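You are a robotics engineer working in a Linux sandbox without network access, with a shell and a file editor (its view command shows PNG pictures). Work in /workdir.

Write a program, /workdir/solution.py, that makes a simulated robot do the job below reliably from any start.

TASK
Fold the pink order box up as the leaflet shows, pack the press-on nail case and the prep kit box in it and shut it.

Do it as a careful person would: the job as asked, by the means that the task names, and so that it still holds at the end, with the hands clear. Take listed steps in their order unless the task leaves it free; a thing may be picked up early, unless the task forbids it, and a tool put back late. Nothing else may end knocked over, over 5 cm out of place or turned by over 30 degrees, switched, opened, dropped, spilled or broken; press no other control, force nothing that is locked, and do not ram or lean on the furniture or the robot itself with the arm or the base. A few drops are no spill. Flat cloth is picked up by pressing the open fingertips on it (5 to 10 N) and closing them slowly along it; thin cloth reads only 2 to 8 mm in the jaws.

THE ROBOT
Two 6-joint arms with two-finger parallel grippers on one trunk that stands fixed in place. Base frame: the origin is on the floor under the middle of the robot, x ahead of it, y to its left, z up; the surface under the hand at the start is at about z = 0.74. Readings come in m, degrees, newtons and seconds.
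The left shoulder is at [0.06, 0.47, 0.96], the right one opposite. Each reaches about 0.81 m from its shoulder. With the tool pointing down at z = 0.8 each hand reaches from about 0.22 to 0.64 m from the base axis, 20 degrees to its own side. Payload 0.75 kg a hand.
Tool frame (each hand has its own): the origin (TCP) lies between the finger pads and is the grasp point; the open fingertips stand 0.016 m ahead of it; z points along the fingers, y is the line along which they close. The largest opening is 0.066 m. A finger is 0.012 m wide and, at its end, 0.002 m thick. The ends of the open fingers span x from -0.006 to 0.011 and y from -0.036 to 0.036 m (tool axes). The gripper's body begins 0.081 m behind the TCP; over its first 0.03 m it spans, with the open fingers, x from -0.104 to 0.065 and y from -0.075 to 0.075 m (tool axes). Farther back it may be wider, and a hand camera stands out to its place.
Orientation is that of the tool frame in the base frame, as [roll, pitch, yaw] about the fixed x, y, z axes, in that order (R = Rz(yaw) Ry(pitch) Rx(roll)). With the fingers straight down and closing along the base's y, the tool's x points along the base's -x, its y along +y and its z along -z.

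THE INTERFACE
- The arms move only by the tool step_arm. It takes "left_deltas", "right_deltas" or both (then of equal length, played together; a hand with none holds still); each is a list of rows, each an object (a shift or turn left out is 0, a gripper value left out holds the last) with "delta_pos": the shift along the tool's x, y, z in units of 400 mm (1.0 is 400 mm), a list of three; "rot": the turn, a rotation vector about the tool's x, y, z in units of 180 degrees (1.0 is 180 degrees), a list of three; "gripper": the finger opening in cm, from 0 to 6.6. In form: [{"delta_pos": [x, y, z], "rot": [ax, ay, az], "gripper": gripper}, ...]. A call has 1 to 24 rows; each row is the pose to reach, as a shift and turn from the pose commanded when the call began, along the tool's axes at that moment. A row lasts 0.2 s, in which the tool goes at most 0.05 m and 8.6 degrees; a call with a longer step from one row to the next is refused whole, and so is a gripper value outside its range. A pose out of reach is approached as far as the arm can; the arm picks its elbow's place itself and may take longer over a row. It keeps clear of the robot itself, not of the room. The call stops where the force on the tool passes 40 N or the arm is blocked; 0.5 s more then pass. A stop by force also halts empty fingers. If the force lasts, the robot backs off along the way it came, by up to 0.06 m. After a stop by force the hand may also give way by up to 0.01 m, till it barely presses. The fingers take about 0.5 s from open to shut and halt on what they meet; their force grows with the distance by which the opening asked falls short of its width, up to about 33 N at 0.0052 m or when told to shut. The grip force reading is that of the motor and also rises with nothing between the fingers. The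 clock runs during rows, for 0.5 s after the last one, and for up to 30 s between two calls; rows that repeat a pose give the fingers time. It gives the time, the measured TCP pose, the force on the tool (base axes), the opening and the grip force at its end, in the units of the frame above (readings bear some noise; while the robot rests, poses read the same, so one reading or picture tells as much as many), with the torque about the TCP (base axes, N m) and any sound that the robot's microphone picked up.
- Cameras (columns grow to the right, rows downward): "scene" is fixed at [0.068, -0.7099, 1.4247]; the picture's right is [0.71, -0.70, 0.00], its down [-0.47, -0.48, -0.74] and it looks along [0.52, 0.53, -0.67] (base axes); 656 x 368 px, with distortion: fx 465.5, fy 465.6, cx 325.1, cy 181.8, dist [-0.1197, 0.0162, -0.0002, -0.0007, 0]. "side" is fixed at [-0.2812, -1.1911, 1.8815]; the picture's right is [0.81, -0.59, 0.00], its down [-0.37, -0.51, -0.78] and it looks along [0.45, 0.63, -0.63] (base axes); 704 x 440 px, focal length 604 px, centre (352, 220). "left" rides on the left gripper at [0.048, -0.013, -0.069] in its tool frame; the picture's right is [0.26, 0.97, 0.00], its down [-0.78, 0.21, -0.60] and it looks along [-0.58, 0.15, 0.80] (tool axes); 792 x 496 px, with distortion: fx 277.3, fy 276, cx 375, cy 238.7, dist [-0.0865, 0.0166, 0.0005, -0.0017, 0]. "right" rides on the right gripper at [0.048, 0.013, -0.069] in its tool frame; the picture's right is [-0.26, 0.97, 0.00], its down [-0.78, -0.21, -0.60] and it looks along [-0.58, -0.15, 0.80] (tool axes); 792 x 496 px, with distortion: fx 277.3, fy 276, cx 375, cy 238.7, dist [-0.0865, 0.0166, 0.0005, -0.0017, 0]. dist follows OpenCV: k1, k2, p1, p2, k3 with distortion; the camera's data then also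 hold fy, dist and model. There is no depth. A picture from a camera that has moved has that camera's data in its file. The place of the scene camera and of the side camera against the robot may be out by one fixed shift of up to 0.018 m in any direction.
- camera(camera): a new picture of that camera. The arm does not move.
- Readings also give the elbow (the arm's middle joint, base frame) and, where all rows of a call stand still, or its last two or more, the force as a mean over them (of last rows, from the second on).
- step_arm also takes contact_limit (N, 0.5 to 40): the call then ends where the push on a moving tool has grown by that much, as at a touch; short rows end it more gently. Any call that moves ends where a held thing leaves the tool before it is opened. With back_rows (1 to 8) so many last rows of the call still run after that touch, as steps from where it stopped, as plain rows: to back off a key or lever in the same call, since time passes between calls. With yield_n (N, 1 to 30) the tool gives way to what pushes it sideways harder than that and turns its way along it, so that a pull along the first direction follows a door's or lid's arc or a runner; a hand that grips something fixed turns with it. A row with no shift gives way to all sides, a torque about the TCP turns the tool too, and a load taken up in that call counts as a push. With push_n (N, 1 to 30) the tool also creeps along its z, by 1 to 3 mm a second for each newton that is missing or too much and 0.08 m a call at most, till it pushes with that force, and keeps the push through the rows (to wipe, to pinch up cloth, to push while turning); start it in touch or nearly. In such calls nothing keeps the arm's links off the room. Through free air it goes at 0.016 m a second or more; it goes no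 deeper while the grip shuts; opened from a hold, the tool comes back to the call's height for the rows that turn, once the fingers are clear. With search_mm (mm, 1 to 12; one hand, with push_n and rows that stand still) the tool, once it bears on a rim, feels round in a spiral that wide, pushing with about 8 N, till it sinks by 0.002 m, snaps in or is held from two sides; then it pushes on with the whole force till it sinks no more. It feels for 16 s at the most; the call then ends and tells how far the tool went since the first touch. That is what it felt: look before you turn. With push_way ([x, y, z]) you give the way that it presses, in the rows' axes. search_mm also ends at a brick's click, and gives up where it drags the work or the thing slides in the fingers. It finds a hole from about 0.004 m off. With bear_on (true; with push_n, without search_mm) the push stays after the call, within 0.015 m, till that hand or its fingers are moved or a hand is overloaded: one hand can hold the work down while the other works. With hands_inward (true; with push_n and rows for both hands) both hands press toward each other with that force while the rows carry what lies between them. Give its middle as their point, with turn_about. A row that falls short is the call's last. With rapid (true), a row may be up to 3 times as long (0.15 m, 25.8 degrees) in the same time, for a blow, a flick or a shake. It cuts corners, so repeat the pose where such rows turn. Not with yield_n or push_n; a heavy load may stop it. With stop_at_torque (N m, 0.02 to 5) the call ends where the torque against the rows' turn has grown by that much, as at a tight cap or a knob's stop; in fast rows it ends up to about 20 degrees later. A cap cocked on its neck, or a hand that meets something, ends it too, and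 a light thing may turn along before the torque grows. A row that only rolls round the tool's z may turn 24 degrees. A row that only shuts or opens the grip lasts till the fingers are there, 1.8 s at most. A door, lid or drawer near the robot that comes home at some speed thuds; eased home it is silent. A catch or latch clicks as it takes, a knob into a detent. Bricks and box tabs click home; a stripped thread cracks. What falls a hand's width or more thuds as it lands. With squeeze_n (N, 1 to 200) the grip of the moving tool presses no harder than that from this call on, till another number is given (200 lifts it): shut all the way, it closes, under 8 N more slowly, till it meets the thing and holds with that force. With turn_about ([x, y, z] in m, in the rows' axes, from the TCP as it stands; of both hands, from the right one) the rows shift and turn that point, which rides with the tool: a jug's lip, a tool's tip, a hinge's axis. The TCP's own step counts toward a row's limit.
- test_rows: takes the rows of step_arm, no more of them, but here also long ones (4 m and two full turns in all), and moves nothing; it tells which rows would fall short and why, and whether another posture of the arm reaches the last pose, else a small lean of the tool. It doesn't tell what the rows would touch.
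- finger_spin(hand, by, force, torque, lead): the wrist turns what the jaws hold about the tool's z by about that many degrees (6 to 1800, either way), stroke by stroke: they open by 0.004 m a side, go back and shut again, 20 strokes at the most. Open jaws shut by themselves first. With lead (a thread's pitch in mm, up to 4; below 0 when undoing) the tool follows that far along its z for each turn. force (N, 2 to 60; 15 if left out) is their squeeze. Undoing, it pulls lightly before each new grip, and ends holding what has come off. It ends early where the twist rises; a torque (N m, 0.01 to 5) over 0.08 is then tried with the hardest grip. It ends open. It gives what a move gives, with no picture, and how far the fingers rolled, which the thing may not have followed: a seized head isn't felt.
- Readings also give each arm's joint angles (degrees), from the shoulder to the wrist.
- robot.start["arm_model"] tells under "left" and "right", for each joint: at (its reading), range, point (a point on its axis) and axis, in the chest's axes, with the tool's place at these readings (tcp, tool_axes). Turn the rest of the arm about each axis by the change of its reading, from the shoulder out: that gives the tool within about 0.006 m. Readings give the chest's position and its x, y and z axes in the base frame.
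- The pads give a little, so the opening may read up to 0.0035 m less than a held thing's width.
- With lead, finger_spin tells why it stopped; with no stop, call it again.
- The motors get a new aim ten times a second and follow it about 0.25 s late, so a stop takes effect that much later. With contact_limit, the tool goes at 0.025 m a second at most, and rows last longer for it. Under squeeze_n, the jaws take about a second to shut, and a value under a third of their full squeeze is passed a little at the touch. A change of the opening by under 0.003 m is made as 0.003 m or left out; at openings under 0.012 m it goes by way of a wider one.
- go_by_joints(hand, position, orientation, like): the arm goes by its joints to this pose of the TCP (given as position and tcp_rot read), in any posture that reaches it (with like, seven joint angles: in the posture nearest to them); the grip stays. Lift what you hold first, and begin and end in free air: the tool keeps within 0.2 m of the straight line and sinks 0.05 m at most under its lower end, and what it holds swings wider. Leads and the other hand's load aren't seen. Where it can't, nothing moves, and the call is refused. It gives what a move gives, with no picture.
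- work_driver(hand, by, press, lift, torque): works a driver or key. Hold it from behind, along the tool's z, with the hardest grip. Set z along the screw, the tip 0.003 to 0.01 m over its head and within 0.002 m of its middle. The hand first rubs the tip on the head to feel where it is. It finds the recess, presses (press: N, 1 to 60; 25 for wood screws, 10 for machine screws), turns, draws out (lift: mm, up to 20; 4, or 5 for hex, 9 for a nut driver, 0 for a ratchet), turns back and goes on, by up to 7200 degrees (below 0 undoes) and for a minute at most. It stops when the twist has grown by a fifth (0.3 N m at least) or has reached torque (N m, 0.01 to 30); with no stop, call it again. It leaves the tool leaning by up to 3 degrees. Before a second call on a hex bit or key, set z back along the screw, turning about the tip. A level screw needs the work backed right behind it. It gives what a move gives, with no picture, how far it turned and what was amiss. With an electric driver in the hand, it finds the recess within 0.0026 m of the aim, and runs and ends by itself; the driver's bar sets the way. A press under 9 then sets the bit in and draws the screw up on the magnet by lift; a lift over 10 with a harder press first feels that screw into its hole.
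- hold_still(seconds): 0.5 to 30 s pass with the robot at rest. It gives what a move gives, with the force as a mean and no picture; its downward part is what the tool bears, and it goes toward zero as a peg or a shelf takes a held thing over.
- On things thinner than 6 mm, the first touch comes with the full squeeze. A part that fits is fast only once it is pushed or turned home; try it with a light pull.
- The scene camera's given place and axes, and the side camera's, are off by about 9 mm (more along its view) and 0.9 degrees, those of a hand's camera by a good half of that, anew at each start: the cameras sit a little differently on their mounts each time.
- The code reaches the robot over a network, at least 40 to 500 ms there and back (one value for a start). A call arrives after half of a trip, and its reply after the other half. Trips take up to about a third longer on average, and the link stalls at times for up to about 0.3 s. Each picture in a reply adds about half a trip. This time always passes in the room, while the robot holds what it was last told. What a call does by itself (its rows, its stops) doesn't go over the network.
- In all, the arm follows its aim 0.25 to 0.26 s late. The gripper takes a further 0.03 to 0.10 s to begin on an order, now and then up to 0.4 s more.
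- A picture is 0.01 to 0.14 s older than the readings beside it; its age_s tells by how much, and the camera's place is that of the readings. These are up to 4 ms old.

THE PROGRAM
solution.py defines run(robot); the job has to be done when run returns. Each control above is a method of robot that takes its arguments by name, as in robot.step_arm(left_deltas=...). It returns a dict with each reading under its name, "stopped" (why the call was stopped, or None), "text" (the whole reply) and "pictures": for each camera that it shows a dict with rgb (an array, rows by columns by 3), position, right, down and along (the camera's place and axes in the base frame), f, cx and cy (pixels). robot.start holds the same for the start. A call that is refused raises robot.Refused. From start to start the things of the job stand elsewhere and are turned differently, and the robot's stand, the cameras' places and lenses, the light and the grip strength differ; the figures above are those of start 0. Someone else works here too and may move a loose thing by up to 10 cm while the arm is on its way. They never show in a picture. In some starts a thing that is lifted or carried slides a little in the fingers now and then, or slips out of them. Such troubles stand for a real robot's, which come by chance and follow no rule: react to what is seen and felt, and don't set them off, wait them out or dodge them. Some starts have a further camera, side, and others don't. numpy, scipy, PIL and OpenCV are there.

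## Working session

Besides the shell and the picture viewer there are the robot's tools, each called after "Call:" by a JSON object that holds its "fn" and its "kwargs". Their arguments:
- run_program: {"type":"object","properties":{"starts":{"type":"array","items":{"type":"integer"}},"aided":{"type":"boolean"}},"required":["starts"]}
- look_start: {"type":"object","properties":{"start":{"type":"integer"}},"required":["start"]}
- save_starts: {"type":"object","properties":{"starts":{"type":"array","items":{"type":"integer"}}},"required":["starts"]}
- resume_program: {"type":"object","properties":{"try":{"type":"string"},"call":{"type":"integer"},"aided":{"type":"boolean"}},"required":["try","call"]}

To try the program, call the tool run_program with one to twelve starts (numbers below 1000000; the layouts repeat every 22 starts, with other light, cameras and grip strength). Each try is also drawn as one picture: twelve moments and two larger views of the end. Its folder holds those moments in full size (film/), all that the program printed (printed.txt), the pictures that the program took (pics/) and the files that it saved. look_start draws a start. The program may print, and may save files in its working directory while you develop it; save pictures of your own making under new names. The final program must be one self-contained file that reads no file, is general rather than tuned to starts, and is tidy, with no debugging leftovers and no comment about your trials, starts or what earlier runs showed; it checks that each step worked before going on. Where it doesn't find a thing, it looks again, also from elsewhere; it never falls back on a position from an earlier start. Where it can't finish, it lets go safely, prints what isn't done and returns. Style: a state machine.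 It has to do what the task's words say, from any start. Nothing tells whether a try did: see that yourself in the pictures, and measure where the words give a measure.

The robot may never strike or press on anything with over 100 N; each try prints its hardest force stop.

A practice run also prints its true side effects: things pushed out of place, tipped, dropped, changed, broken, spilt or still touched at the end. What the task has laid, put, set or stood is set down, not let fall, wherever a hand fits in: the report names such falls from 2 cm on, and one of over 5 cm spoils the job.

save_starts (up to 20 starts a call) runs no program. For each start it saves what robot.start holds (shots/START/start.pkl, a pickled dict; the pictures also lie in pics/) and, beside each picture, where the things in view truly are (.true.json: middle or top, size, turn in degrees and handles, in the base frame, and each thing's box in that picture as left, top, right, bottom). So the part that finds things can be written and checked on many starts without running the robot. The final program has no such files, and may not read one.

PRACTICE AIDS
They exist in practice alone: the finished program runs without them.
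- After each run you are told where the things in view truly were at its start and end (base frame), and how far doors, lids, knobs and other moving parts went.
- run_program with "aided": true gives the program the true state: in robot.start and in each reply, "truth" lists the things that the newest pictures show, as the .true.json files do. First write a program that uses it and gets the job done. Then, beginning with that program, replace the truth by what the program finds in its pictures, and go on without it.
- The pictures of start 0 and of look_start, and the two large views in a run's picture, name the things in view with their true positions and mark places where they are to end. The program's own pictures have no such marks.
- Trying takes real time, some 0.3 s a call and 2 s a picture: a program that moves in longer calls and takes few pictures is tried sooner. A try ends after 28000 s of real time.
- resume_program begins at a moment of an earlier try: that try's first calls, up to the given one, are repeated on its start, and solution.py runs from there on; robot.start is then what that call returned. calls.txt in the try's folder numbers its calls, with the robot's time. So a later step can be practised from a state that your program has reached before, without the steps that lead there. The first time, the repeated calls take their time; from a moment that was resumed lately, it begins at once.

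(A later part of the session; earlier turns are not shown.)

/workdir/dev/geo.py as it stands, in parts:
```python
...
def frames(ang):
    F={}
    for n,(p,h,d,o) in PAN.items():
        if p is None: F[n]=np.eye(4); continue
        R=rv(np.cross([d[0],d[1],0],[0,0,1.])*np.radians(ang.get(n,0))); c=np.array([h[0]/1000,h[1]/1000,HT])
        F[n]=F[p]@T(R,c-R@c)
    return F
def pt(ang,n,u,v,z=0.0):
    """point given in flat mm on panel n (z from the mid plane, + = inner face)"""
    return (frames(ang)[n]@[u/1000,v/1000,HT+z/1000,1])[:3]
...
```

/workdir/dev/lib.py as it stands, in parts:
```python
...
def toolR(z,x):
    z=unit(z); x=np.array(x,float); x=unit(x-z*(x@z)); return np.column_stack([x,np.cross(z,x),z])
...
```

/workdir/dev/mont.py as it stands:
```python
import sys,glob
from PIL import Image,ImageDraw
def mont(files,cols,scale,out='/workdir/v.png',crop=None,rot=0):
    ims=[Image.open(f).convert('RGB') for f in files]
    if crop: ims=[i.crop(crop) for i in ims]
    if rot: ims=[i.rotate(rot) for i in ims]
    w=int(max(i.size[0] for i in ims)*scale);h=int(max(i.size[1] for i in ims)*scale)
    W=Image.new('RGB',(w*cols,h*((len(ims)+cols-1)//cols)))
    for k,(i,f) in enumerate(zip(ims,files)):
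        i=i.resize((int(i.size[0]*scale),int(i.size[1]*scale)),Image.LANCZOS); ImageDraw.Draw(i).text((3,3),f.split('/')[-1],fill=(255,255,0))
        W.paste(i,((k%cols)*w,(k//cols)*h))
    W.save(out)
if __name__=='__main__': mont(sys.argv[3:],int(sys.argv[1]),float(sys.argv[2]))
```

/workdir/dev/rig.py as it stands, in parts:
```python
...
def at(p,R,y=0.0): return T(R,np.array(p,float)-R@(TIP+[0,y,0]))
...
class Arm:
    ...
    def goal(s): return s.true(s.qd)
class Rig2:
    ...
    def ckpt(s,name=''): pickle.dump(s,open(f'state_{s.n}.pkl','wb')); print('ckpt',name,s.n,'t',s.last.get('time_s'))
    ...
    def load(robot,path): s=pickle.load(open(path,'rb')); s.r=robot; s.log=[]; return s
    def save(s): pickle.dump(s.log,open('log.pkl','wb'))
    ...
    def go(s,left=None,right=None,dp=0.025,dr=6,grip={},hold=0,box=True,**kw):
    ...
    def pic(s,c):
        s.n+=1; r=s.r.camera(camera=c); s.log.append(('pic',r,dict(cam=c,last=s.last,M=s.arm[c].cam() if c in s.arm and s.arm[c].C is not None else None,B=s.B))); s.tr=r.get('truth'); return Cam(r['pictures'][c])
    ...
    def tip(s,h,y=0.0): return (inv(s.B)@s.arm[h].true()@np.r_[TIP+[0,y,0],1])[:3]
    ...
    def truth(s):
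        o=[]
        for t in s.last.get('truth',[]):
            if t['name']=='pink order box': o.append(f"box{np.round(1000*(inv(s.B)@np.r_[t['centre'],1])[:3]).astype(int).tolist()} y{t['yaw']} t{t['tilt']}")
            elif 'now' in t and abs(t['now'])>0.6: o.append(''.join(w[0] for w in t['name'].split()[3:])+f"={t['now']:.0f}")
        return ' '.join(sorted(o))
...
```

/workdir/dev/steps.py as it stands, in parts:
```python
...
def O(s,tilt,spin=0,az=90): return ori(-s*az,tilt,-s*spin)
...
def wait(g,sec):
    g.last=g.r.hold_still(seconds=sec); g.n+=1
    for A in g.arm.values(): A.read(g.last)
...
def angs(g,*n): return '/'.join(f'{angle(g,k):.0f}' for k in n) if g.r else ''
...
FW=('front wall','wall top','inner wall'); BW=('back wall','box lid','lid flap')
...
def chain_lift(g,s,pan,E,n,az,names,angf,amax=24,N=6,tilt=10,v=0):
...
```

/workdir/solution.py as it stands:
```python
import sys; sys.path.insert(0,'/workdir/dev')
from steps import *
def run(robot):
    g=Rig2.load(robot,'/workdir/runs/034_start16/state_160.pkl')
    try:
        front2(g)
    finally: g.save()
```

```bash
cd /workdir; ls pics start0 start0/pics runs/035_start16 runs/035_start16/film shots/0 shots/0/pics | head -80; tail -15 runs/035_start16/printed.txt; tail -5 runs/035_start16/calls.txt | cut -c1-300; python3 -c "
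import pickle
L=pickle.load(open('runs/035_start16/log.pkl','rb'))
for k,r,_ in L[-4:]:
    print([x for x in r.keys()]); print(r['text'][:700])
"
```

```text
pics:

runs/035_start16:
calls.txt
film
film.png
log.pkl
printed.txt
solution.py
state_170.pkl

runs/035_start16/film:
00_168s.png
01_211s.png
02_224s.png
03_262s.png
04_291s.png
05_306s.png
06_349s.png
07_368s.png
08_419s.png
09_469s.png
10_495s.png
11_546s.png

shots/0:
pics
start.pkl

shots/0/pics:
000_left.json
000_left.png
000_left.true.json
000_right.json
000_right.png
000_right.true.json
000_scene.json
000_scene.png
000_scene.true.json
000_side.json
000_side.png
000_side.true.json

start0:
pics

start0/pics:
000_left.json
000_left.png
000_right.json
000_right.png
000_scene.json
000_scene.png
000_side.json
000_side.png
[-2.4  0.3 -4.4] 0.066 0.1 19.4 89/44/14/90/90/86/86 []
[-2.3  1.1 -3.3] 0.06 0.0 18.8 91/57/19/93/94/86/86 []
[-1.1  1.3 -0.3] 0.0531 0.2 18.9 91/70/24/94/95/87/87 []
[-1.1  1.7  0.6] 0.0471 0.0 19.4 90/93/33/93/93/90/90 []
STOP stopped in row 4 (left hand): the held thing left the tool; the commanded pose is now the measured one
[0. 0. 0.] 0.0386 0.6 6.0 90/97/52/90/90/90/90 []
[ 1.1  0.4 -0.2] 0.0285 1.6 3.5 89/97/64/90/90/90/90 []
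[ 2.  -1.7  0.9] 0.0237 10.8 2.2 89/87/77/90/90/90/90 []
[-0.3 -0.4 -0.2] 0.0085 16.4 2.9 90/71/109/90/90/90/90 []
box[0, 0, 1] y-180.0 t0 fw=90 iw=109 lbe=84 lfe=90 ls=90 rbe=84 rfe=90 rs=90 wt=71 []
ckpt squeezed 170 t 543.8
box[0, 0, 1] y-180.0 t0 fw=90 iw=109 lbe=84 lfe=90 ls=90 rbe=84 rfe=90 rs=90 wt=70 []
167 537.0 s step_arm
168 539.0 s step_arm
169 541.0 s step_arm
170 543.8 s hold_still
171 545.6 s step_arm
['stopped', 'text', 'time_s', 'left_position', 'left_tcp_rot', 'left_contact_force', 'left_mean force', 'left_ft_torque', 'left_gripper_width', 'left_grasp_force', 'left_joint angles', 'left_elbow', 'right_position', 'right_tcp_rot', 'right_contact_force', 'right_mean force', 'right_ft_torque', 'right_gripper_width', 'right_grasp_force', 'right_joint angles', 'right_elbow', "left joints allow a turn about the tool's z of", 'chest position', 'chest axes', 'truth', 'pictures']
time_s: 537.0
left_position: [0.348, -0.0146, 0.7609]
left_tcp_rot: [177.8, 1.9, 177.8]
left_contact_force: [9.7, -17.2, -2.9]
left_mean force: [8.92, -16.3, -2.37]
left_ft_torque: [0.12, 0.08, 0.05]
left_gripper_width: 0.0285
left_grasp_force: 1.6
left_joint angles: [60.2, 58.2, 0.0, 52.6, -2.9, 70.1, 59.1]
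left_elbow: [0.202, 0.2211, 1.0671]
right_position: [0.3395, -0.1797, 0.756]
right_tcp_rot: [171.2, -16.2, 124.0]
right_contact_force: [-1.1, 1.0, 3.5]
right_mean force: [-1.0, 1.06, 3.33]
right_ft_torque: [0.03, -0.11, -0.02]
right_gripper_width: 0.0
right_grasp_force: 10.4
right_joint angles: [38.6, 28.8, 0.0, 117.2, 34.4, 27.8, 66.0]
right_elbow: [0.214, -0.347, 1.194]
left joints all
['stopped', 'text', 'time_s', 'left_position', 'left_tcp_rot', 'left_contact_force', 'left_mean force', 'left_ft_torque', 'left_gripper_width', 'left_grasp_force', 'left_joint angles', 'left_elbow', 'right_position', 'right_tcp_rot', 'right_contact_force', 'right_mean force', 'right_ft_torque', 'right_gripper_width', 'right_grasp_force', 'right_joint angles', 'right_elbow', "left joints allow a turn about the tool's z of", 'chest position', 'chest axes', 'truth', 'pictures']
time_s: 539.0
left_position: [0.346, -0.012, 0.762]
left_tcp_rot: [178.0, 1.6, 177.9]
left_contact_force: [8.4, -16.5, -1.0]
left_mean force: [8.18, -15.97, 0.04]
left_ft_torque: [0.01, 0.08, 0.11]
left_gripper_width: 0.0237
left_grasp_force: 10.8
left_joint angles: [60.1, 57.3, 0.0, 54.3, -2.5, 69.3, 59.0]
left_elbow: [0.2019, 0.223, 1.072]
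right_position: [0.3389, -0.1788, 0.7561]
right_tcp_rot: [171.1, -16.3, 124.1]
right_contact_force: [-2.6, 0.7, 2.2]
right_mean force: [-1.59, 0.83, 2.28]
right_ft_torque: [0.04, -0.13, -0.07]
right_gripper_width: 0.0
right_grasp_force: 10.7
right_joint angles: [38.7, 28.8, 0.0, 117.2, 34.5, 27.8, 66.0]
right_elbow: [0.214, -0.347, 1.194]
left joints all
['stopped', 'text', 'time_s', 'left_position', 'left_tcp_rot', 'left_contact_force', 'left_mean force', 'left_ft_torque', 'left_gripper_width', 'left_grasp_force', 'left_joint angles', 'left_elbow', 'right_position', 'right_tcp_rot', 'right_contact_force', 'right_mean force', 'right_ft_torque', 'right_gripper_width', 'right_grasp_force', 'right_joint angles', 'right_elbow', "left joints allow a turn about the tool's z of", 'chest position', 'chest axes', 'truth', 'pictures']
time_s: 541.0
left_position: [0.3474, -0.0053, 0.7608]
left_tcp_rot: [177.8, 1.5, 177.7]
left_contact_force: [6.7, -9.1, -2.4]
left_mean force: [6.45, -12.62, -2.12]
left_ft_torque: [0.1, -0.04, -0.01]
left_gripper_width: 0.0085
left_grasp_force: 16.4
left_joint angles: [59.7, 56.3, 0.0, 56.6, -2.6, 68.3, 58.4]
left_elbow: [0.2021, 0.226, 1.0771]
right_position: [0.3392, -0.1793, 0.7561]
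right_tcp_rot: [171.2, -16.2, 124.1]
right_contact_force: [-2.1, -1.3, 2.9]
right_mean force: [-1.77, -0.4, 2.31]
right_ft_torque: [0.04, -0.12, -0.09]
right_gripper_width: 0.0
right_grasp_force: 11.3
right_joint angles: [38.6, 28.8, 0.0, 117.2, 34.4, 27.8, 66.0]
right_elbow: [0.214, -0.347, 1.194]
left join
['stopped', 'text', 'time_s', 'left_position', 'left_tcp_rot', 'left_contact_force', 'left_mean force', 'left_ft_torque', 'left_gripper_width', 'left_grasp_force', 'left_joint angles', 'left_elbow', 'right_position', 'right_tcp_rot', 'right_contact_force', 'right_mean force', 'right_ft_torque', 'right_gripper_width', 'right_grasp_force', 'right_joint angles', 'right_elbow', "left joints allow a turn about the tool's z of", 'chest position', 'chest axes', 'truth', 'pictures']
time_s: 545.6
left_position: [0.3475, -0.0051, 0.7608]
left_tcp_rot: [177.8, 1.5, 177.7]
left_contact_force: [7.2, -12.6, -3.0]
left_mean force: [6.57, -12.24, -2.73]
left_ft_torque: [0.14, 0.04, -0.02]
left_gripper_width: 0.0306
left_grasp_force: 0.2
left_joint angles: [59.7, 56.3, 0.0, 56.6, -2.6, 68.3, 58.3]
left_elbow: [0.2031, 0.2259, 1.077]
right_position: [0.3392, -0.1793, 0.7561]
right_tcp_rot: [171.2, -16.2, 124.1]
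right_contact_force: [-1.8, -0.3, 2.1]
right_mean force: [-1.96, -0.7, 2.23]
right_ft_torque: [0.03, -0.2, -0.1]
right_gripper_width: 0.0
right_grasp_force: 10.6
right_joint angles: [38.6, 28.8, 0.0, 117.2, 34.4, 27.8, 66.0]
right_elbow: [0.214, -0.347, 1.194]
left joints
```

View /workdir/start0/pics/000_side.png

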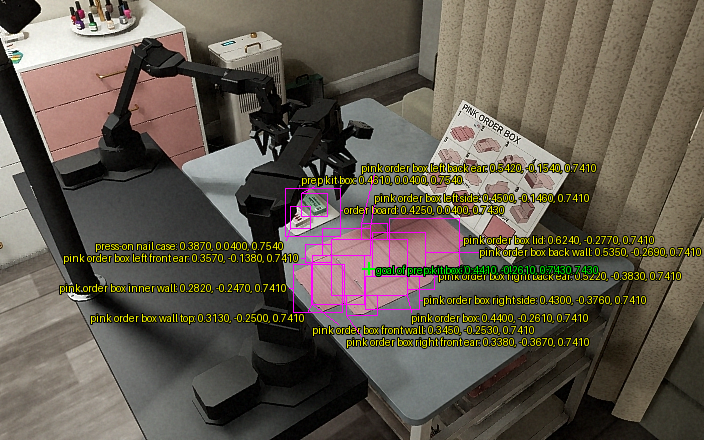

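```bash
cd /workdir; ls runs/*/ -d | head -50 | tr '\n' ' '; ls runs/001*/ runs/001*/pics runs/002*/pics | head -40; python3 -c "
import pickle
L=pickle.load(open('runs/035_start16/log.pkl','rb'))
for k,r,_ in L:
    print(r['text'][-600:].split('chest axes')[-1][:300] if 0 else [l for l in r['text'].split('\n') if not any(l.startswith(p) for p in ('left_','right_','time','chest','truth'))])
for t in L[-1][1]['truth']: print(t)
"
```

```text
runs/003_start0/ runs/004_start8/ runs/005_start16/ runs/006_start16/ runs/007_start16/ runs/008_start16/ runs/009_start16/ runs/010_start16/ runs/011_start16/ runs/012_start16/ runs/013_start16/ runs/014_start16/ runs/015_start16/ runs/016_start16/ runs/017_start16/ runs/018_start16/ runs/019_start16/ runs/020_start16/ runs/021_start16/ runs/022_start16/ runs/023_start16/ runs/024_start16/ runs/025_start16/ runs/026_start16/ runs/027_start16/ runs/028_start16/ runs/029_start16/ runs/030_start16/ runs/031_start16/ runs/032_start16/ runs/033_start16/ runs/034_start16/ runs/035_start16/ ["left joints allow a turn about the tool's z of: [120.0, -230.0]"]
["left joints allow a turn about the tool's z of: [130.0, -210.0]"]
["left joints allow a turn about the tool's z of: [180.0, -170.0]"]
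["left joints allow a turn about the tool's z of: [210.0, -130.0]"]
["left joints allow a turn about the tool's z of: [230.0, -110.0]"]
["left joints allow a turn about the tool's z of: [230.0, -110.0]", 'stopped in row 4 (left hand): the held thing left the tool; the commanded pose is now the measured one']
["left joints allow a turn about the tool's z of: [230.0, -110.0]"]
["left joints allow a turn about the tool's z of: [230.0, -110.0]"]
["left joints allow a turn about the tool's z of: [230.0, -110.0]"]
["left joints allow a turn about the tool's z of: [230.0, -110.0]"]
{'name': 'pink order box', 'centre': [0.343, -0.07, 0.741], 'size': [0.173, 0.133, 0.003], 'yaw': -180.0, 'tilt': 0, 'foot_top_z': [0.74, 0.743]}
{'name': 'press-on nail case', 'centre': [0.287, 0.24, 0.754], 'size': [0.112, 0.052, 0.015], 'yaw': -87.0, 'tilt': 0, 'foot_top_z': [0.746, 0.761]}
{'name': 'pink order box inside', 'top': [0.343, -0.071, 0.743], 'size': [0.146, 0.096], 'yaw': -180.0}
{'name': 'prep kit box', 'centre': [0.361, 0.24, 0.754], 'size': [0.09, 0.042, 0.016], 'yaw': -95.0, 'tilt': 0, 'foot_top_z': [0.746, 0.761]}
{'name': 'pink order box front wall', 'centre': [0.343, -0.003, 0.77], 'moves': 'turns', 'axis': [1.0, 0.01, 0.0], 'pivot': [0.343, -0.003, 0.741], 'now': 89.8, 'shut_open': [90.0, 0.0]}
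{'name': 'pink order box inner wall', 'centre': [0.343, -0.01, 0.773], 'handles': [[0.343, -0.011, 0.753]], 'moves': 'turns', 'axis': [1.0, 0.01, 0.0], 'pivot': [0.343, -0.009, 0.801], 'now': 108.9, 'shut_open': [90.0, 0.0]}
{'name': 'pink order box back wall', 'centre': [0.344, -0.165, 0.741], 'moves': 'turns', 'axis': [-1.0, -0.01, 0.0], 'pivot': [0.343, -0.136, 0.741], 'now': -0.0, 'shut_open': [90.0, 0.0]}
{'name': 'pink order box wall top', 'centre': [0.343, -0.006, 0.8], 'moves': 'turns', 'axis': [1.0, 0.01, 0.0], 'pivot': [0.343, -0.003, 0.799], 'now': 69.6, 'shut_open': [90.0, 0.0]}
{'name': 'pink order box left front ear', 'centre': [0.4, -0.006, 0.77], 'handles': [[0.377, -0.006, 0.759]], 'moves': 'turns', 'axis': [0.0, 0.0, 1.0], 'pivot': [0.429, -0.006, 0.771], 'now': 89.6, 'shut_open': [90.0, 0.0]}
{'name': 'pink order box right front ear', 'centre': [0.286, -0.007, 0.77], 'handles': [[0.308, -0.006, 0.766]], 'moves': 'turns', 'axis': [0.0, 0.0, -1.0], 'pivot': [0.256, -0.007, 0.771], 'now': 89.6, 'shut_open': [90.0, 0.0]}
{'name': 'pink order box left back ear', 'centre': [0.401, -0.136, 0.77], 'handles': [[0.378, -0.138, 0.759]], 'moves': 'turns', 'axis': [0.0, 0.0, -1.0], 'pivot': [0.43, -0.132, 0.771], 'now': 83.9, 'shut_open': [90.0, 0.0]}
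{'name': 'pink order box right back ear', 'centre': [0.286, -0.136, 0.77], 'handles': [[0.309, -0.139, 0.766]], 'moves': 'turns', 'axis': [0.0, 0.0, 1.0], 'pivot': [0.257, -0.133, 0.771], 'now': 84.0, 'shut_open': [90.0, 0.0]}
{'name': 'pink order box lid', 'centre': [0.344, -0.255, 0.742], 'moves': 'turns', 'axis': [-1.0, -0.01, 0.0], 'pivot': [0.344, -0.193, 0.741], 'now': 0.0, 'shut_open': [90.0, 0.0]}
{'name': 'pink order box left side', 'centre': [0.43, -0.069, 0.77], 'moves': 'turns', 'axis': [0.01, -1.0, 0.0], 'pivot': [0.429, -0.069, 0.741], 'now': 90.0, 'shut_open': [90.0, 0.0]}
{'name': 'pink order box right side', 'centre': [0.256, -0.07, 0.77], 'moves': 'turns', 'axis': [-0.01, 1.0, 0.0], 'pivot': [0.256, -0.07, 0.741], 'now': 90.0, 'shut_open': [90.0, 0.0]}
{'name': 'pink order box left lid wing', 'centre': [0.447, -0.257, 0.742], 'handles': [[0.467, -0.272, 0.742]], 'moves': 'turns', 'axis': [0.01, -1.0, 0.0], 'pivot': [0.426, -0.255, 0.742], 'now': 0.1, 'shut_open': [90.0, 0.0]}ls: cannot access 'runs/001*/': No such file or directory
ls: cannot access 'runs/001*/pics': No such file or directory
ls: cannot access 'runs/002*/pics': No such file or directory
```

View /workdir/runs/035_start16/film/11_546s.png

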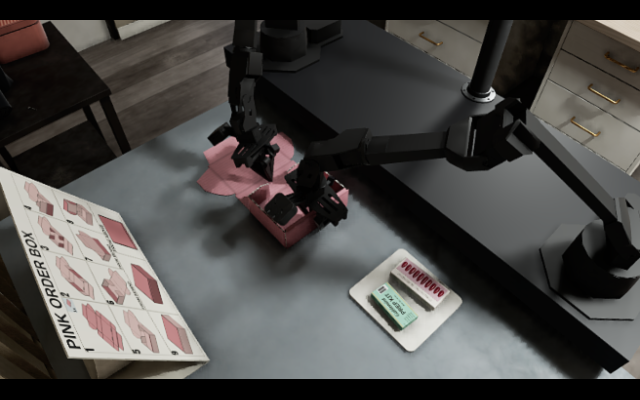

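```bash
cd /workdir; ls runs/003_start0 runs/003_start0/pics runs/004_start8/pics runs/005_start16/pics; cat runs/003_start0/solution.py | head -40
```

```text
runs/003_start0:
calls.txt
film
film.png
pics
printed.txt
solution.py

runs/003_start0/pics:
000_left.json
000_left.png
000_right.json
000_right.png
000_scene.json
000_scene.png
000_side.json
000_side.png
003_right.json
003_right.png

runs/004_start8/pics:
000_left.json
000_left.png
000_right.json
000_right.png
000_scene.json
000_scene.png
000_side.json
000_side.png
004_right.json
004_right.png
006_right.json
006_right.png
008_right.json
008_right.png
011_right.json
011_right.png
013_right.json
013_right.png
016_right.json
016_right.png
018_right.json
018_right.png
021_right.json
021_right.png
023_right.json
023_right.png
026_right.json
026_right.png
028_right.json
028_right.png
031_right.json
031_right.png
033_right.json
033_right.png
036_right.json
036_right.png
038_right.json
038_right.png
040_right.json
040_right.png
043_right.json
043_right.png
045_right.json
045_right.png
050_left.json
050_left.png
052_left.json
052_left.png
055_left.json
055_left.png
057_left.json
057_left.png
059_left.json
059_left.png
062_left.json
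062_left.png
064_left.json
064_left.png
066_left.json
066_left.png
069_left.json
069_left.png
071_left.json
071_left.png
073_left.json
073_left.png
075_left.json
075_left.png
078_left.json
078_left.png
080_left.json
080_left.png
083_left.json
083_left.png
085_left.json
085_left.png
088_left.json
088_left.png
090_left.json
090_left.png
094_left.json
094_left.png
097_left.json
097_left.png
099_left.json
099_left.png
101_left.json
101_left.png
102_right.json
102_right.png
105_left.json
105_left.png

runs/005_start16/pics:
000_left.json
000_left.png
000_right.json
000_right.png
000_scene.json
000_scene.png
000_side.json
000_side.png
004_left.json
004_left.png
006_left.json
006_left.png
007_right.json
007_right.png
010_left.json
010_left.png
011_right.json
011_right.png
014_left.json
014_left.png
015_right.json
015_right.png
017_left.json
017_left.png
018_right.json
018_right.png
021_left.json
021_left.png
022_scene.json
022_scene.png
023_side.json
023_side.png
025_left.json
025_left.png
026_scene.json
026_scene.png
027_side.json
027_side.png
import time, os, sys, numpy as np
def run(robot):
    print(os.getcwd(), os.listdir('.'), sys.path, os.path.exists('/workdir/solution.py'))
    print([m for m in dir(robot) if not m.startswith('_')])
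    print(robot.start.keys())
    print(robot.start.get('truth'))
    t=time.time()
    r=robot.step_arm(right_deltas=[{"delta_pos":[0,0,0.05*(i+1)]} for i in range(4)])
    print(time.time()-t, r.keys(), r['pictures'].keys()); print(r['text']); print(len(r.get('truth',[])))
    t=time.time()
    r=robot.hold_still(seconds=0.5)
    print(time.time()-t, r.keys(), r['pictures'].keys()); print(r['text']);print(len(r.get('truth',[])))
    t=time.time()
    r=robot.camera(camera='right')
    print(time.time()-t, r.keys(), r['pictures'].keys()); print(r['text']);print(len(r.get('truth',[])))
    r=robot.test_rows(right_deltas=[{"delta_pos":[0,0,0.05*(i+1)]} for i in range(4)]+[{"delta_pos":[-1.5,0,0]}])
    print(r)
```

```bash
cd /workdir; python3 dev/mont.py 4 0.4 runs/004_start8/pics/*_right.png runs/004_start8/pics/10*_left.png
```

```text
(no output)
```

View /workdir/v.png

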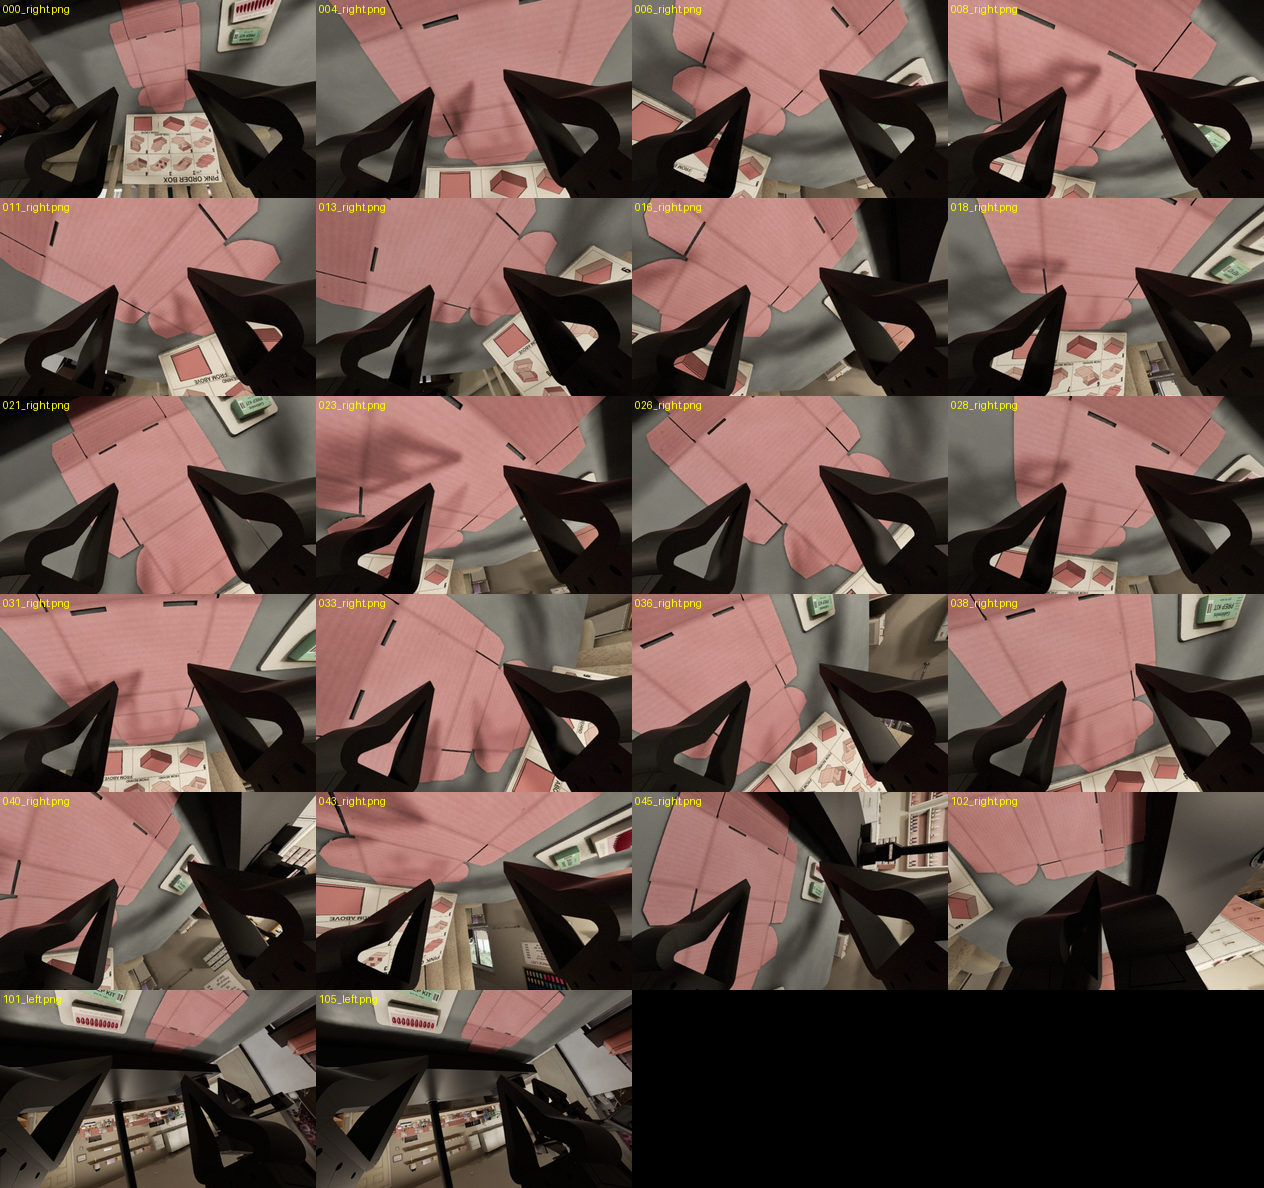

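```bash
cd /workdir; python3 -c "
from PIL import Image
a=Image.open('runs/004_start8/pics/000_right.png').crop((300,275,560,470)).rotate(180).resize((1170,877),Image.LANCZOS); a.save('v.png')"
```

```text
(no output)
```

View /workdir/v.png

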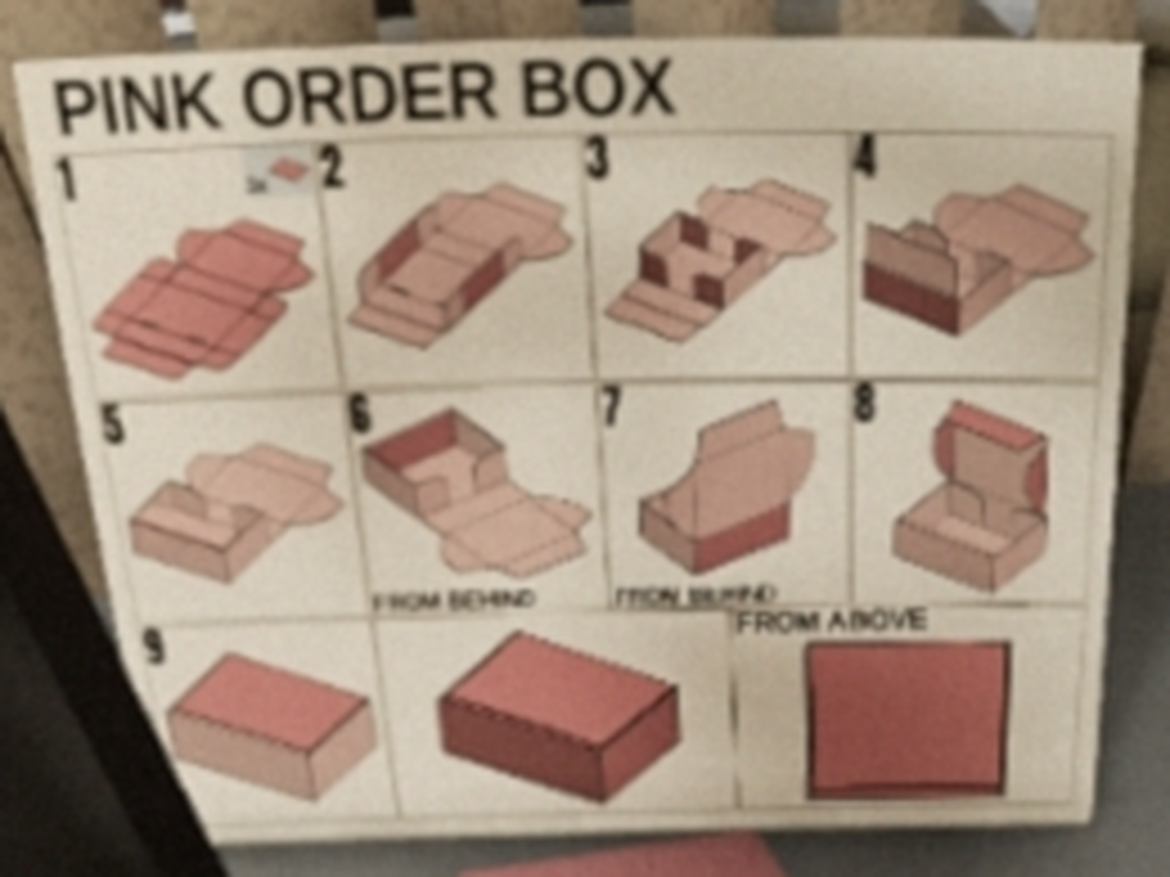

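```bash
cd /workdir; cat >> dev/steps.py <<'E'
def snd(g): return [l for l in g.last['text'].split('\n') if not l.startswith(('left','right','time','chest','truth','stopped'))] if g.r else ''
def bw(b,l=0,f=0,**k): return dict(back=b,lid=l,flap=f,**k)
def flap_pose(b,l,f,depth=20,dt=0): return at(pt(bw(b,l,f),'flap',294.5-depth,0),O(-1,90-b-l-f+dt,90,180))
E
cat > solution.py <<'E'
import sys; sys.path.insert(0,'/workdir/dev')
from steps import *
def run(robot):
    g=Rig2.load(robot,'/workdir/runs/035_start16/state_170.pkl')
    g.ang=dict(sideL=90,sideR=90,fearL=90,fearR=90,bearL=84,bearR=84,front=90,top=90,inner=90)
    try:
        L=lambda u,z,t,w:at([u/1000,0,z/1000],O(1,t,90,0),w/2000); g.skip=('front','top','inner','back','lid','flap')
        g.go(left=L(-68,6,0,9),grip={'left':0.025},hold=2); g.go(left=L(-68,80,0,9)); print(angs(g,*FW),snd(g))
        g.go(left=[L(-62.5,80,0,0),L(-62.5,68,0,0)],grip={'left':0},hold=3)
        for F in(6,14,22):
            g.go(left=(L(-62.5,60,0,0),[0,0,-F]),dp=0.004,hold=2,free=False); print(F,1000*g.tip('left'),angs(g,*FW),snd(g))
        g.go(left=L(-63.3,75,0,0)); print(angs(g,*FW),snd(g))
        g.go(left=L(-63.3,75,0,0),grip={'left':0.025},hold=2); g.go(left=L(-63.3,25,0,0),hold=1)
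        g.go(left=L(-63.3,25,0,0),grip={'left':0},hold=4,free=False); g.go(left=(L(-63.3,25,0,0),[0,0,-8]),free=False); print(angs(g,*FW),g.arm['left'].w)
        G=g.arm['right'].goal(); g.go(right=[T(None,[0,-0.01,0.05])@G],box=False); g.pic('side'); g.ckpt('front held')
        z0=chain_lift(g,-1,'flap',(294.5,0),(-1,0),180,BW,lambda a:bw(a,0.4*a,0),amax=20); print(g.truth()); g.ckpt('lifted')
    finally: g.save()
E
python3 dev/dry.py
```

```text
(no output)
```

Call:
{"fn": "resume_program", "kwargs": {"try": "runs/035_start16", "call": 170, "aided": true}}

```text
start 16: the program crashed; ended at 574 s after 17 calls; force stops 0; side effects: order box front is still touched; order box inner is still touched; order box flap is still touched; picture: runs/036_start16/film.png
truly, at the start (base frame, m): pink order box middle [0.321, -0.055, 0.741], turned -88.0 degrees; press-on nail case middle [0.287, 0.24, 0.754], turned -87.0 degrees; pink order box inside top [0.323, -0.055, 0.743], turned -88.0 degrees; prep kit box middle [0.361, 0.24, 0.754], turned -95.0 degrees; pink order box back wall middle [0.416, -0.052, 0.741], turned to -0.0 degrees (shut 90.0, open 0.0); pink order box right side middle [0.325, -0.17, 0.741], turned to -0.0 degrees (shut 90.0, open 0.0); pink order box right back ear middle [0.417, -0.167, 0.741], turned to 0.0 degrees (shut 90.0, open 0.0); pink order box front wall middle [0.226, -0.058, 0.741], turned to -0.0 degrees (shut 90.0, open 0.0); pink order box right front ear middle [0.232, -0.173, 0.741], turned to -0.0 degrees (shut 90.0, open 0.0); pink order box left side middle [0.317, 0.06, 0.741], turned to -0.0 degrees (shut 90.0, open 0.0); pink order box wall top middle [0.194, -0.059, 0.741], turned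 to -0.0 degrees (shut 90.0, open 0.0); pink order box left back ear middle [0.41, 0.063, 0.741], turned to 0.0 degrees (shut 90.0, open 0.0); pink order box lid middle [0.506, -0.049, 0.741], turned to -0.0 degrees (shut 90.0, open 0.0); pink order box inner wall middle [0.162, -0.06, 0.741], turned to -0.0 degrees (shut 90.0, open 0.0); pink order box left front ear middle [0.225, 0.057, 0.741], turned to -0.0 degrees (shut 90.0, open 0.0); pink order box right lid wing middle [0.512, -0.152, 0.741], turned to 0.0 degrees (shut 90.0, open 0.0)
truly, at the end (base frame, m): pink order box middle [0.343, -0.069, 0.741], turned -180.0 degrees; press-on nail case middle [0.287, 0.24, 0.754], turned -87.0 degrees; pink order box inside top [0.343, -0.071, 0.743], turned -180.0 degrees; prep kit box middle [0.361, 0.24, 0.754], turned -95.0 degrees; pink order box inner wall middle [0.343, -0.009, 0.772], turned to 107.9 degrees (shut 90.0, open 0.0); pink order box front wall middle [0.343, -0.003, 0.77], turned to 90.3 degrees (shut 90.0, open 0.0); pink order box wall top middle [0.343, -0.006, 0.8], turned to 72.3 degrees (shut 90.0, open 0.0); pink order box lid flap middle [0.345, -0.338, 0.769], turned to 1.8 degrees (shut 90.0, open 0.0); pink order box lid middle [0.345, -0.253, 0.754], turned to 6.4 degrees (shut 90.0, open 0.0); pink order box left side middle [0.43, -0.068, 0.77], turned to 90.0 degrees (shut 90.0, open 0.0); pink order box right side middle [0.257, -0.07, 0.77], turned to 89.9 degrees (shut 90.0, open 0.0); pink order box left back ear middle [0.401, -0.135, 0.77], turned to 83.9 degrees (shut 90.0, open 0.0); pink order box left lid wing middle [0.448, -0.256, 0.755], turned to 0.1 degrees (shut 90.0, open 0.0); pink order box right back ear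 middle [0.287, -0.136, 0.77], turned to 84.0 degrees (shut 90.0, open 0.0); pink order box right lid wing middle [0.242, -0.257, 0.755], turned to 0.1 degrees (shut 90.0, open 0.0); pink order box back wall middle [0.344, -0.164, 0.743], turned to 2.9 degrees (shut 90.0, open 0.0)
truly, parts that move: pink order box back wall turns from 90 (shut) to 0 (open) degrees: -0 at the start, -0 to 2.9 on the way, 2.9 at the end; pink order box right side turns from 90 (shut) to 0 (open) degrees: -0 at the start, -0 to 90 on the way, 89.9 at the end; pink order box right back ear turns from 90 (shut) to 0 (open) degrees: 0 at the start, 0 to 84 on the way, 84 at the end; pink order box front wall turns from 90 (shut) to 0 (open) degrees: -0 at the start, -0 to 90.6 on the way, 90.3 at the end; pink order box right front ear turns from 90 (shut) to 0 (open) degrees: -0 at the start, -0 to 94.9 on the way, 89.8 at the end; pink order box left side turns from 90 (shut) to 0 (open) degrees: -0 at the start, -0 to 90 on the way, 90 at the end; pink order box wall top turns from 90 (shut) to 0 (open) degrees: -0 at the start, -0 to 96.9 on the way, 72.3 at the end; pink order box left back ear turns from 90 (shut) to 0 (open) degrees: 0 at the start, 0 to 83.9 on the way, 83.9 at the end
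90/70/109 []
6 [-64.3  -0.7  62.4] 90/70/109 []
14 [-63.7  -0.9  62.4] 90/69/109 []
22 [-63.7  -0.9  62.5] 90/69/109 []
90/70/108 []
90/70/110 0.0085
ckpt front held 183 t 563.4
Traceback (most recent call last):
  File "solution.py", line 16, in run
    z0=chain_lift(g,-1,'flap',(294.5,0),(-1,0),180,BW,lambda a:bw(a,0.4*a,0),amax=20); print(g.truth()); g.ckpt('lifted')
  File "/workdir/dev/steps.py", line 155, in chain_lift
    g.go(**{h:[W(a) for a in np.linspace(a0,a1,4)[1:]*amax]},dp=0.004,free=False); o.append(angs(g,*names))
                                                                                            ~~~~^^^^^^^^^^
  File "/workdir/dev/steps.py", line 129, in angs
    def angs(g,*n): return '/'.join(f'{angle(g,k):.0f}' for k in n) if g.r else ''
                           ~~~~~~~~^^^^^^^^^^^^^^^^^^^^^^^^^^^^^^^^
  File "/workdir/dev/steps.py", line 129, in <genexpr>
    def angs(g,*n): return '/'.join(f'{angle(g,k):.0f}' for k in n) if g.r else ''
                                       ~~~~~^^^^^
  File "/workdir/dev/steps.py", line 15, in angle
    def angle(g,n): return [t['now'] for t in g.last['truth'] if t['name'].endswith(n)][0]
                           ~~~~~~~~~~~~~~~~~~~~~~~~~~~~~~~~~~~~~~~~~~~~~~~~~~~~~~~~~~~~^^^
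IndexError: list index out of range
```

```bash
cd /workdir; cat >> dev/steps.py <<'E'
def angle(g,n): return ([t['now'] for t in g.last['truth'] if t['name'].endswith(n)]+[float('nan')])[0]
E
cat > solution.py <<'E'
import sys; sys.path.insert(0,'/workdir/dev')
from steps import *
def run(robot):
    g=Rig2.load(robot,'/workdir/runs/036_start16/state_183.pkl')
    try:
        L=lambda u,z,t,w:at([u/1000,0,z/1000],O(1,t,90,0),w/2000); g.skip=('front','top','inner')
        g.go(left=L(-63.3,25,0,0),grip={'left':0.025},hold=2); g.go(left=[L(-63.3,85,0,0),L(-200,120,20,0)]); print(angs(g,*FW),snd(g))
        for u,v,z,t in((-20,0.0,25,15),(-25,0.03,20,15)):
            g.go(right=[at([0.05,0,0.12],O(-1,t,180,180)),at([u/1000,v,0.08],O(-1,t,180,180)),at([u/1000,v,z/1000],O(-1,t,180,180))],grip={'right':0.06},hold=2); g.pic('right')
        print([ (t['name'][15:],t.get('now'),t['centre'],t.get('handles')) for t in g.tr if 'wall' in t['name']])
    finally: g.save()
E
python3 dev/dry.py
```

```text
run9 rf+:sideL=4
```

Call:
{"fn": "resume_program", "kwargs": {"try": "runs/036_start16", "call": 183, "aided": true}}

```text
start 16: the program ran to its end; ended at 577 s after 6 calls; force stops 0; side effects: none; picture: runs/037_start16/film.png
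truly, at the start (base frame, m): pink order box middle [0.321, -0.055, 0.741], turned -88.0 degrees; press-on nail case middle [0.287, 0.24, 0.754], turned -87.0 degrees; pink order box inside top [0.323, -0.055, 0.743], turned -88.0 degrees; prep kit box middle [0.361, 0.24, 0.754], turned -95.0 degrees; pink order box back wall middle [0.416, -0.052, 0.741], turned to -0.0 degrees (shut 90.0, open 0.0); pink order box right side middle [0.325, -0.17, 0.741], turned to -0.0 degrees (shut 90.0, open 0.0); pink order box right back ear middle [0.417, -0.167, 0.741], turned to 0.0 degrees (shut 90.0, open 0.0); pink order box front wall middle [0.226, -0.058, 0.741], turned to -0.0 degrees (shut 90.0, open 0.0); pink order box right front ear middle [0.232, -0.173, 0.741], turned to -0.0 degrees (shut 90.0, open 0.0); pink order box left side middle [0.317, 0.06, 0.741], turned to -0.0 degrees (shut 90.0, open 0.0); pink order box wall top middle [0.194, -0.059, 0.741], turned to -0.0 degrees (shut 90.0, open 0.0); pink order box left back ear middle [0.41, 0.063, 0.741], turned to 0.0 degrees (shut 90.0, open 0.0); pink order box lid middle [0.506, -0.049, 0.741], turned to -0.0 degrees (shut 90.0, open 0.0); pink order box inner wall middle [0.162, -0.06, 0.741], turned to -0.0 degrees (shut 90.0, open 0.0); pink order box left front ear middle [0.225, 0.057, 0.741], turned to -0.0 degrees (shut 90.0, open 0.0); pink order box right lid wing middle [0.512, -0.152, 0.741], turned to 0.0 degrees (shut 90.0, open 0.0)
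truly, at the end (base frame, m): pink order box middle [0.343, -0.069, 0.742], turned -180.0 degrees; press-on nail case middle [0.287, 0.24, 0.754], turned -87.0 degrees; pink order box inside top [0.343, -0.071, 0.743], turned -180.0 degrees; prep kit box middle [0.361, 0.24, 0.754], turned -95.0 degrees; pink order box inner wall middle [0.343, -0.01, 0.773], turned to 108.9 degrees (shut 90.0, open 0.0); pink order box front wall middle [0.343, -0.002, 0.77], turned to 89.8 degrees (shut 90.0, open 0.0); pink order box left side middle [0.43, -0.069, 0.77], turned to 90.0 degrees (shut 90.0, open 0.0); pink order box wall top middle [0.343, -0.006, 0.8], turned to 69.6 degrees (shut 90.0, open 0.0); pink order box left back ear middle [0.401, -0.135, 0.77], turned to 83.9 degrees (shut 90.0, open 0.0); pink order box right side middle [0.257, -0.07, 0.77], turned to 89.9 degrees (shut 90.0, open 0.0); pink order box back wall middle [0.344, -0.164, 0.742], turned to -0.0 degrees (shut 90.0, open 0.0); pink order box right back ear middle [0.286, -0.136, 0.77], turned to 84.0 degrees (shut 90.0, open 0.0); order board middle [0.325, 0.24, 0.743], turned -90.0 degrees; pink order box lid middle [0.344, -0.254, 0.742], turned to 0.0 degrees (shut 90.0, open 0.0); pink order box left lid wing middle [0.447, -0.257, 0.742], turned to 0.1 degrees (shut 90.0, open 0.0); pink order box right lid wing middle [0.241, -0.258, 0.742], turned to 0.1 degrees (shut 90.0, open 0.0)
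truly, parts that move: pink order box back wall turns from 90 (shut) to 0 (open) degrees: -0 at the start, -0 to -0 on the way, -0 at the end; pink order box right side turns from 90 (shut) to 0 (open) degrees: -0 at the start, -0 to 90 on the way, 89.9 at the end; pink order box right back ear turns from 90 (shut) to 0 (open) degrees: 0 at the start, 0 to 84 on the way, 84 at the end; pink order box front wall turns from 90 (shut) to 0 (open) degrees: -0 at the start, -0 to 90.3 on the way, 89.8 at the end; pink order box right front ear turns from 90 (shut) to 0 (open) degrees: -0 at the start, -0 to -0 on the way, -0 at the end; pink order box left side turns from 90 (shut) to 0 (open) degrees: -0 at the start, -0 to 90 on the way, 90 at the end; pink order box wall top turns from 90 (shut) to 0 (open) degrees: -0 at the start, -0 to 70.8 on the way, 69.6 at the end; pink order box left back ear turns from 90 (shut) to 0 (open) degrees: 0 at the start, 0 to 83.9 on the way, 83.9 at the end
90/70/nan []
[('inner wall', 108.9, [0.343, -0.01, 0.773], [[0.343, -0.01, 0.753]]), ('front wall', 89.8, [0.343, -0.002, 0.77], None), ('wall top', 69.6, [0.343, -0.006, 0.8], None), ('back wall', -0.0, [0.344, -0.164, 0.742], None)]
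```

```bash
cd /workdir; ls runs/037_start16/pics; python3 dev/mont.py 1 1.5 runs/037_start16/pics/*_right.png
```

```text
229_side.json
229_side.png
234_right.json
234_right.png
236_right.json
236_right.png
```

View /workdir/v.png

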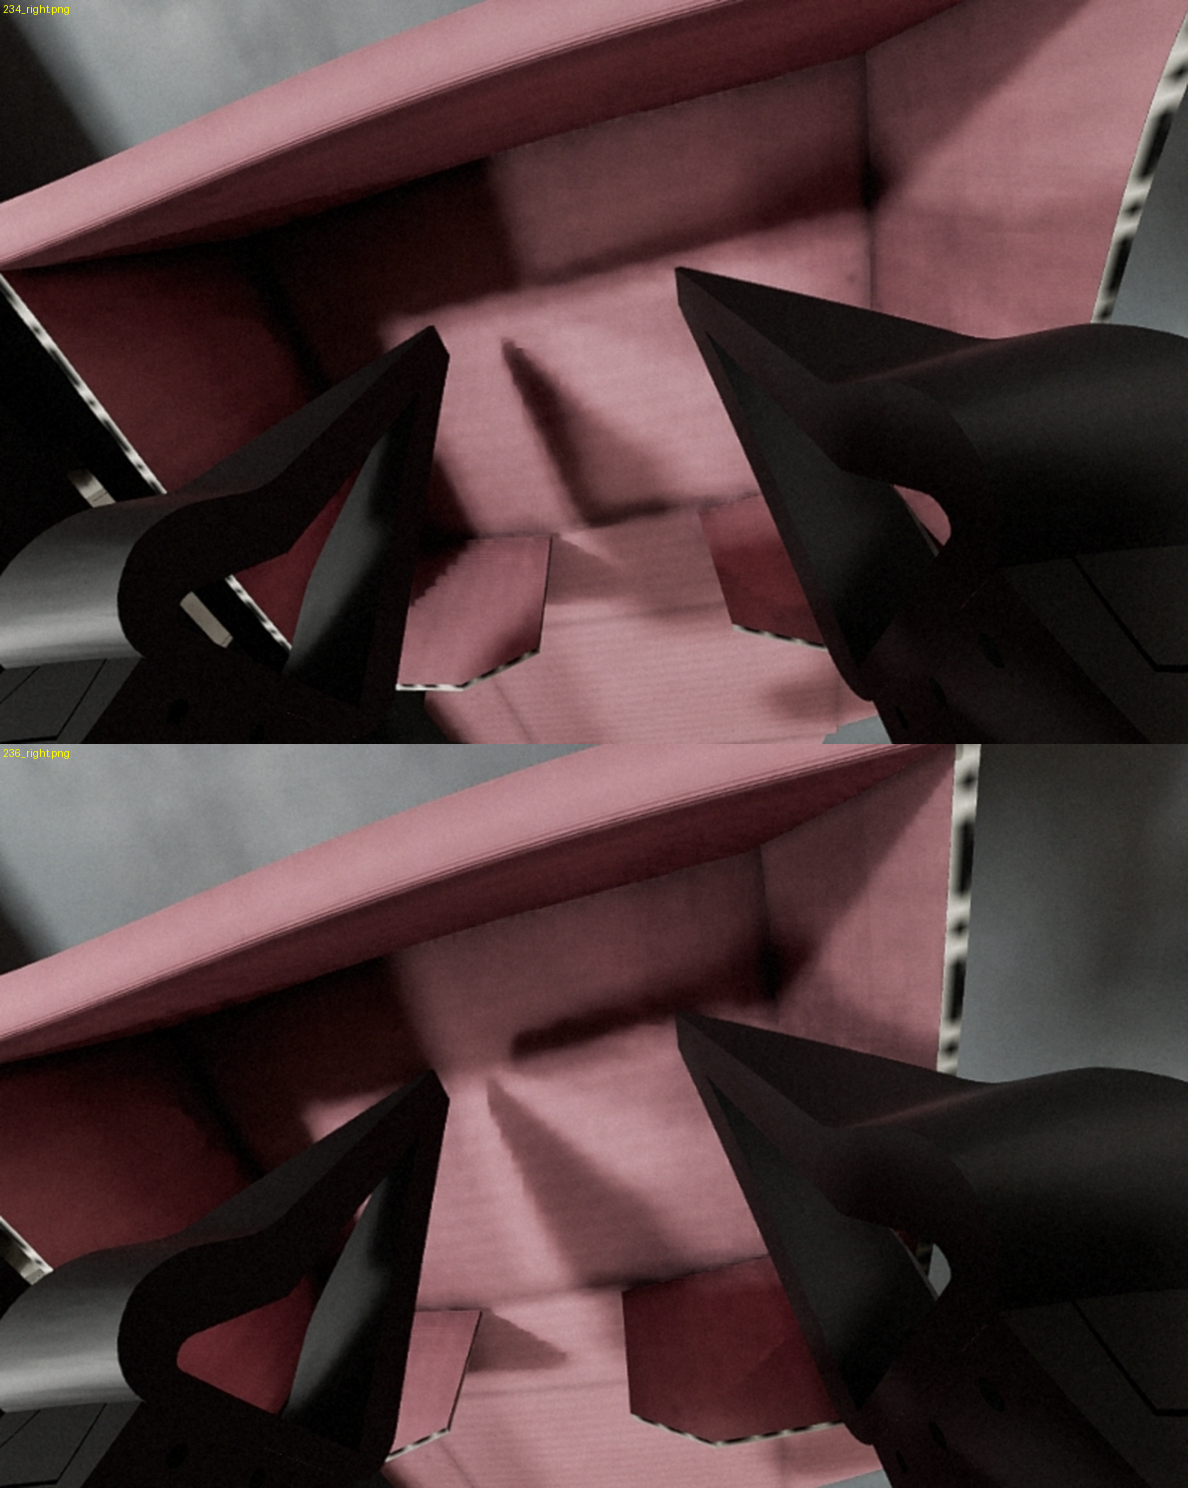

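```bash
cd /workdir; cat >> dev/steps.py <<'E'
def angs(g,*n): return '/'.join(f'{angle(g,k):.1f}' for k in n) if g.r else ''
E
cat > solution.py <<'E'
import sys; sys.path.insert(0,'/workdir/dev')
from steps import *
def run(robot):
    g=Rig2.load(robot,'/workdir/runs/036_start16/state_183.pkl')
    try:
        L=lambda u,z,t,w:at([u/1000,0,z/1000],O(1,t,90,0),w/2000); g.skip=('front','top','inner','sideR')
        g.go(left=L(-63.3,25,0,0),grip={'left':0.025},hold=2); g.go(left=[L(-63.3,85,0,0),L(-200,120,20,0)]); g.pic('side'); g.pic('scene')
        S='sideR'; F=frames({S:90})[S]; R=toolR([0,0,-1],[-1,0,0]); P=lambda dz:at(pt({S:90},S,0,-(86.5+30))+[0,0,dz],R)
        g.go(right=[P(0.08),P(0)],grip={'right':0.025},hold=1); g.go(right=P(0),grip={'right':0.0},hold=4,squeeze_n=30,free=False); print(angs(g,*FW))
        g.go(right=P(0.03),hold=2); wait(g,3); print(angs(g,*FW),g.truth())
        g.go(left=[at([-0.13,0.03,0.08],O(1,55,-90,0)),at([-0.10,0.03,0.03],O(1,62,-90,0))],grip={'left':0.066},hold=1); g.pic('left'); print(angs(g,*FW))
    finally: g.save()
E
python3 dev/dry.py
```

```text
run11 lrail:table=4
```

```bash
cd /workdir; sed -i 's/at(\[-0.13,0.03,0.08\],O(1,55,-90,0)),at(\[-0.10,0.03,0.03\],O(1,62,-90,0))/at([-0.14,0.0,0.08],O(1,55,0,0)),at([-0.11,0.0,0.028],O(1,64,0,0))/' solution.py; python3 dev/dry.py
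```

```text
(no output)
```

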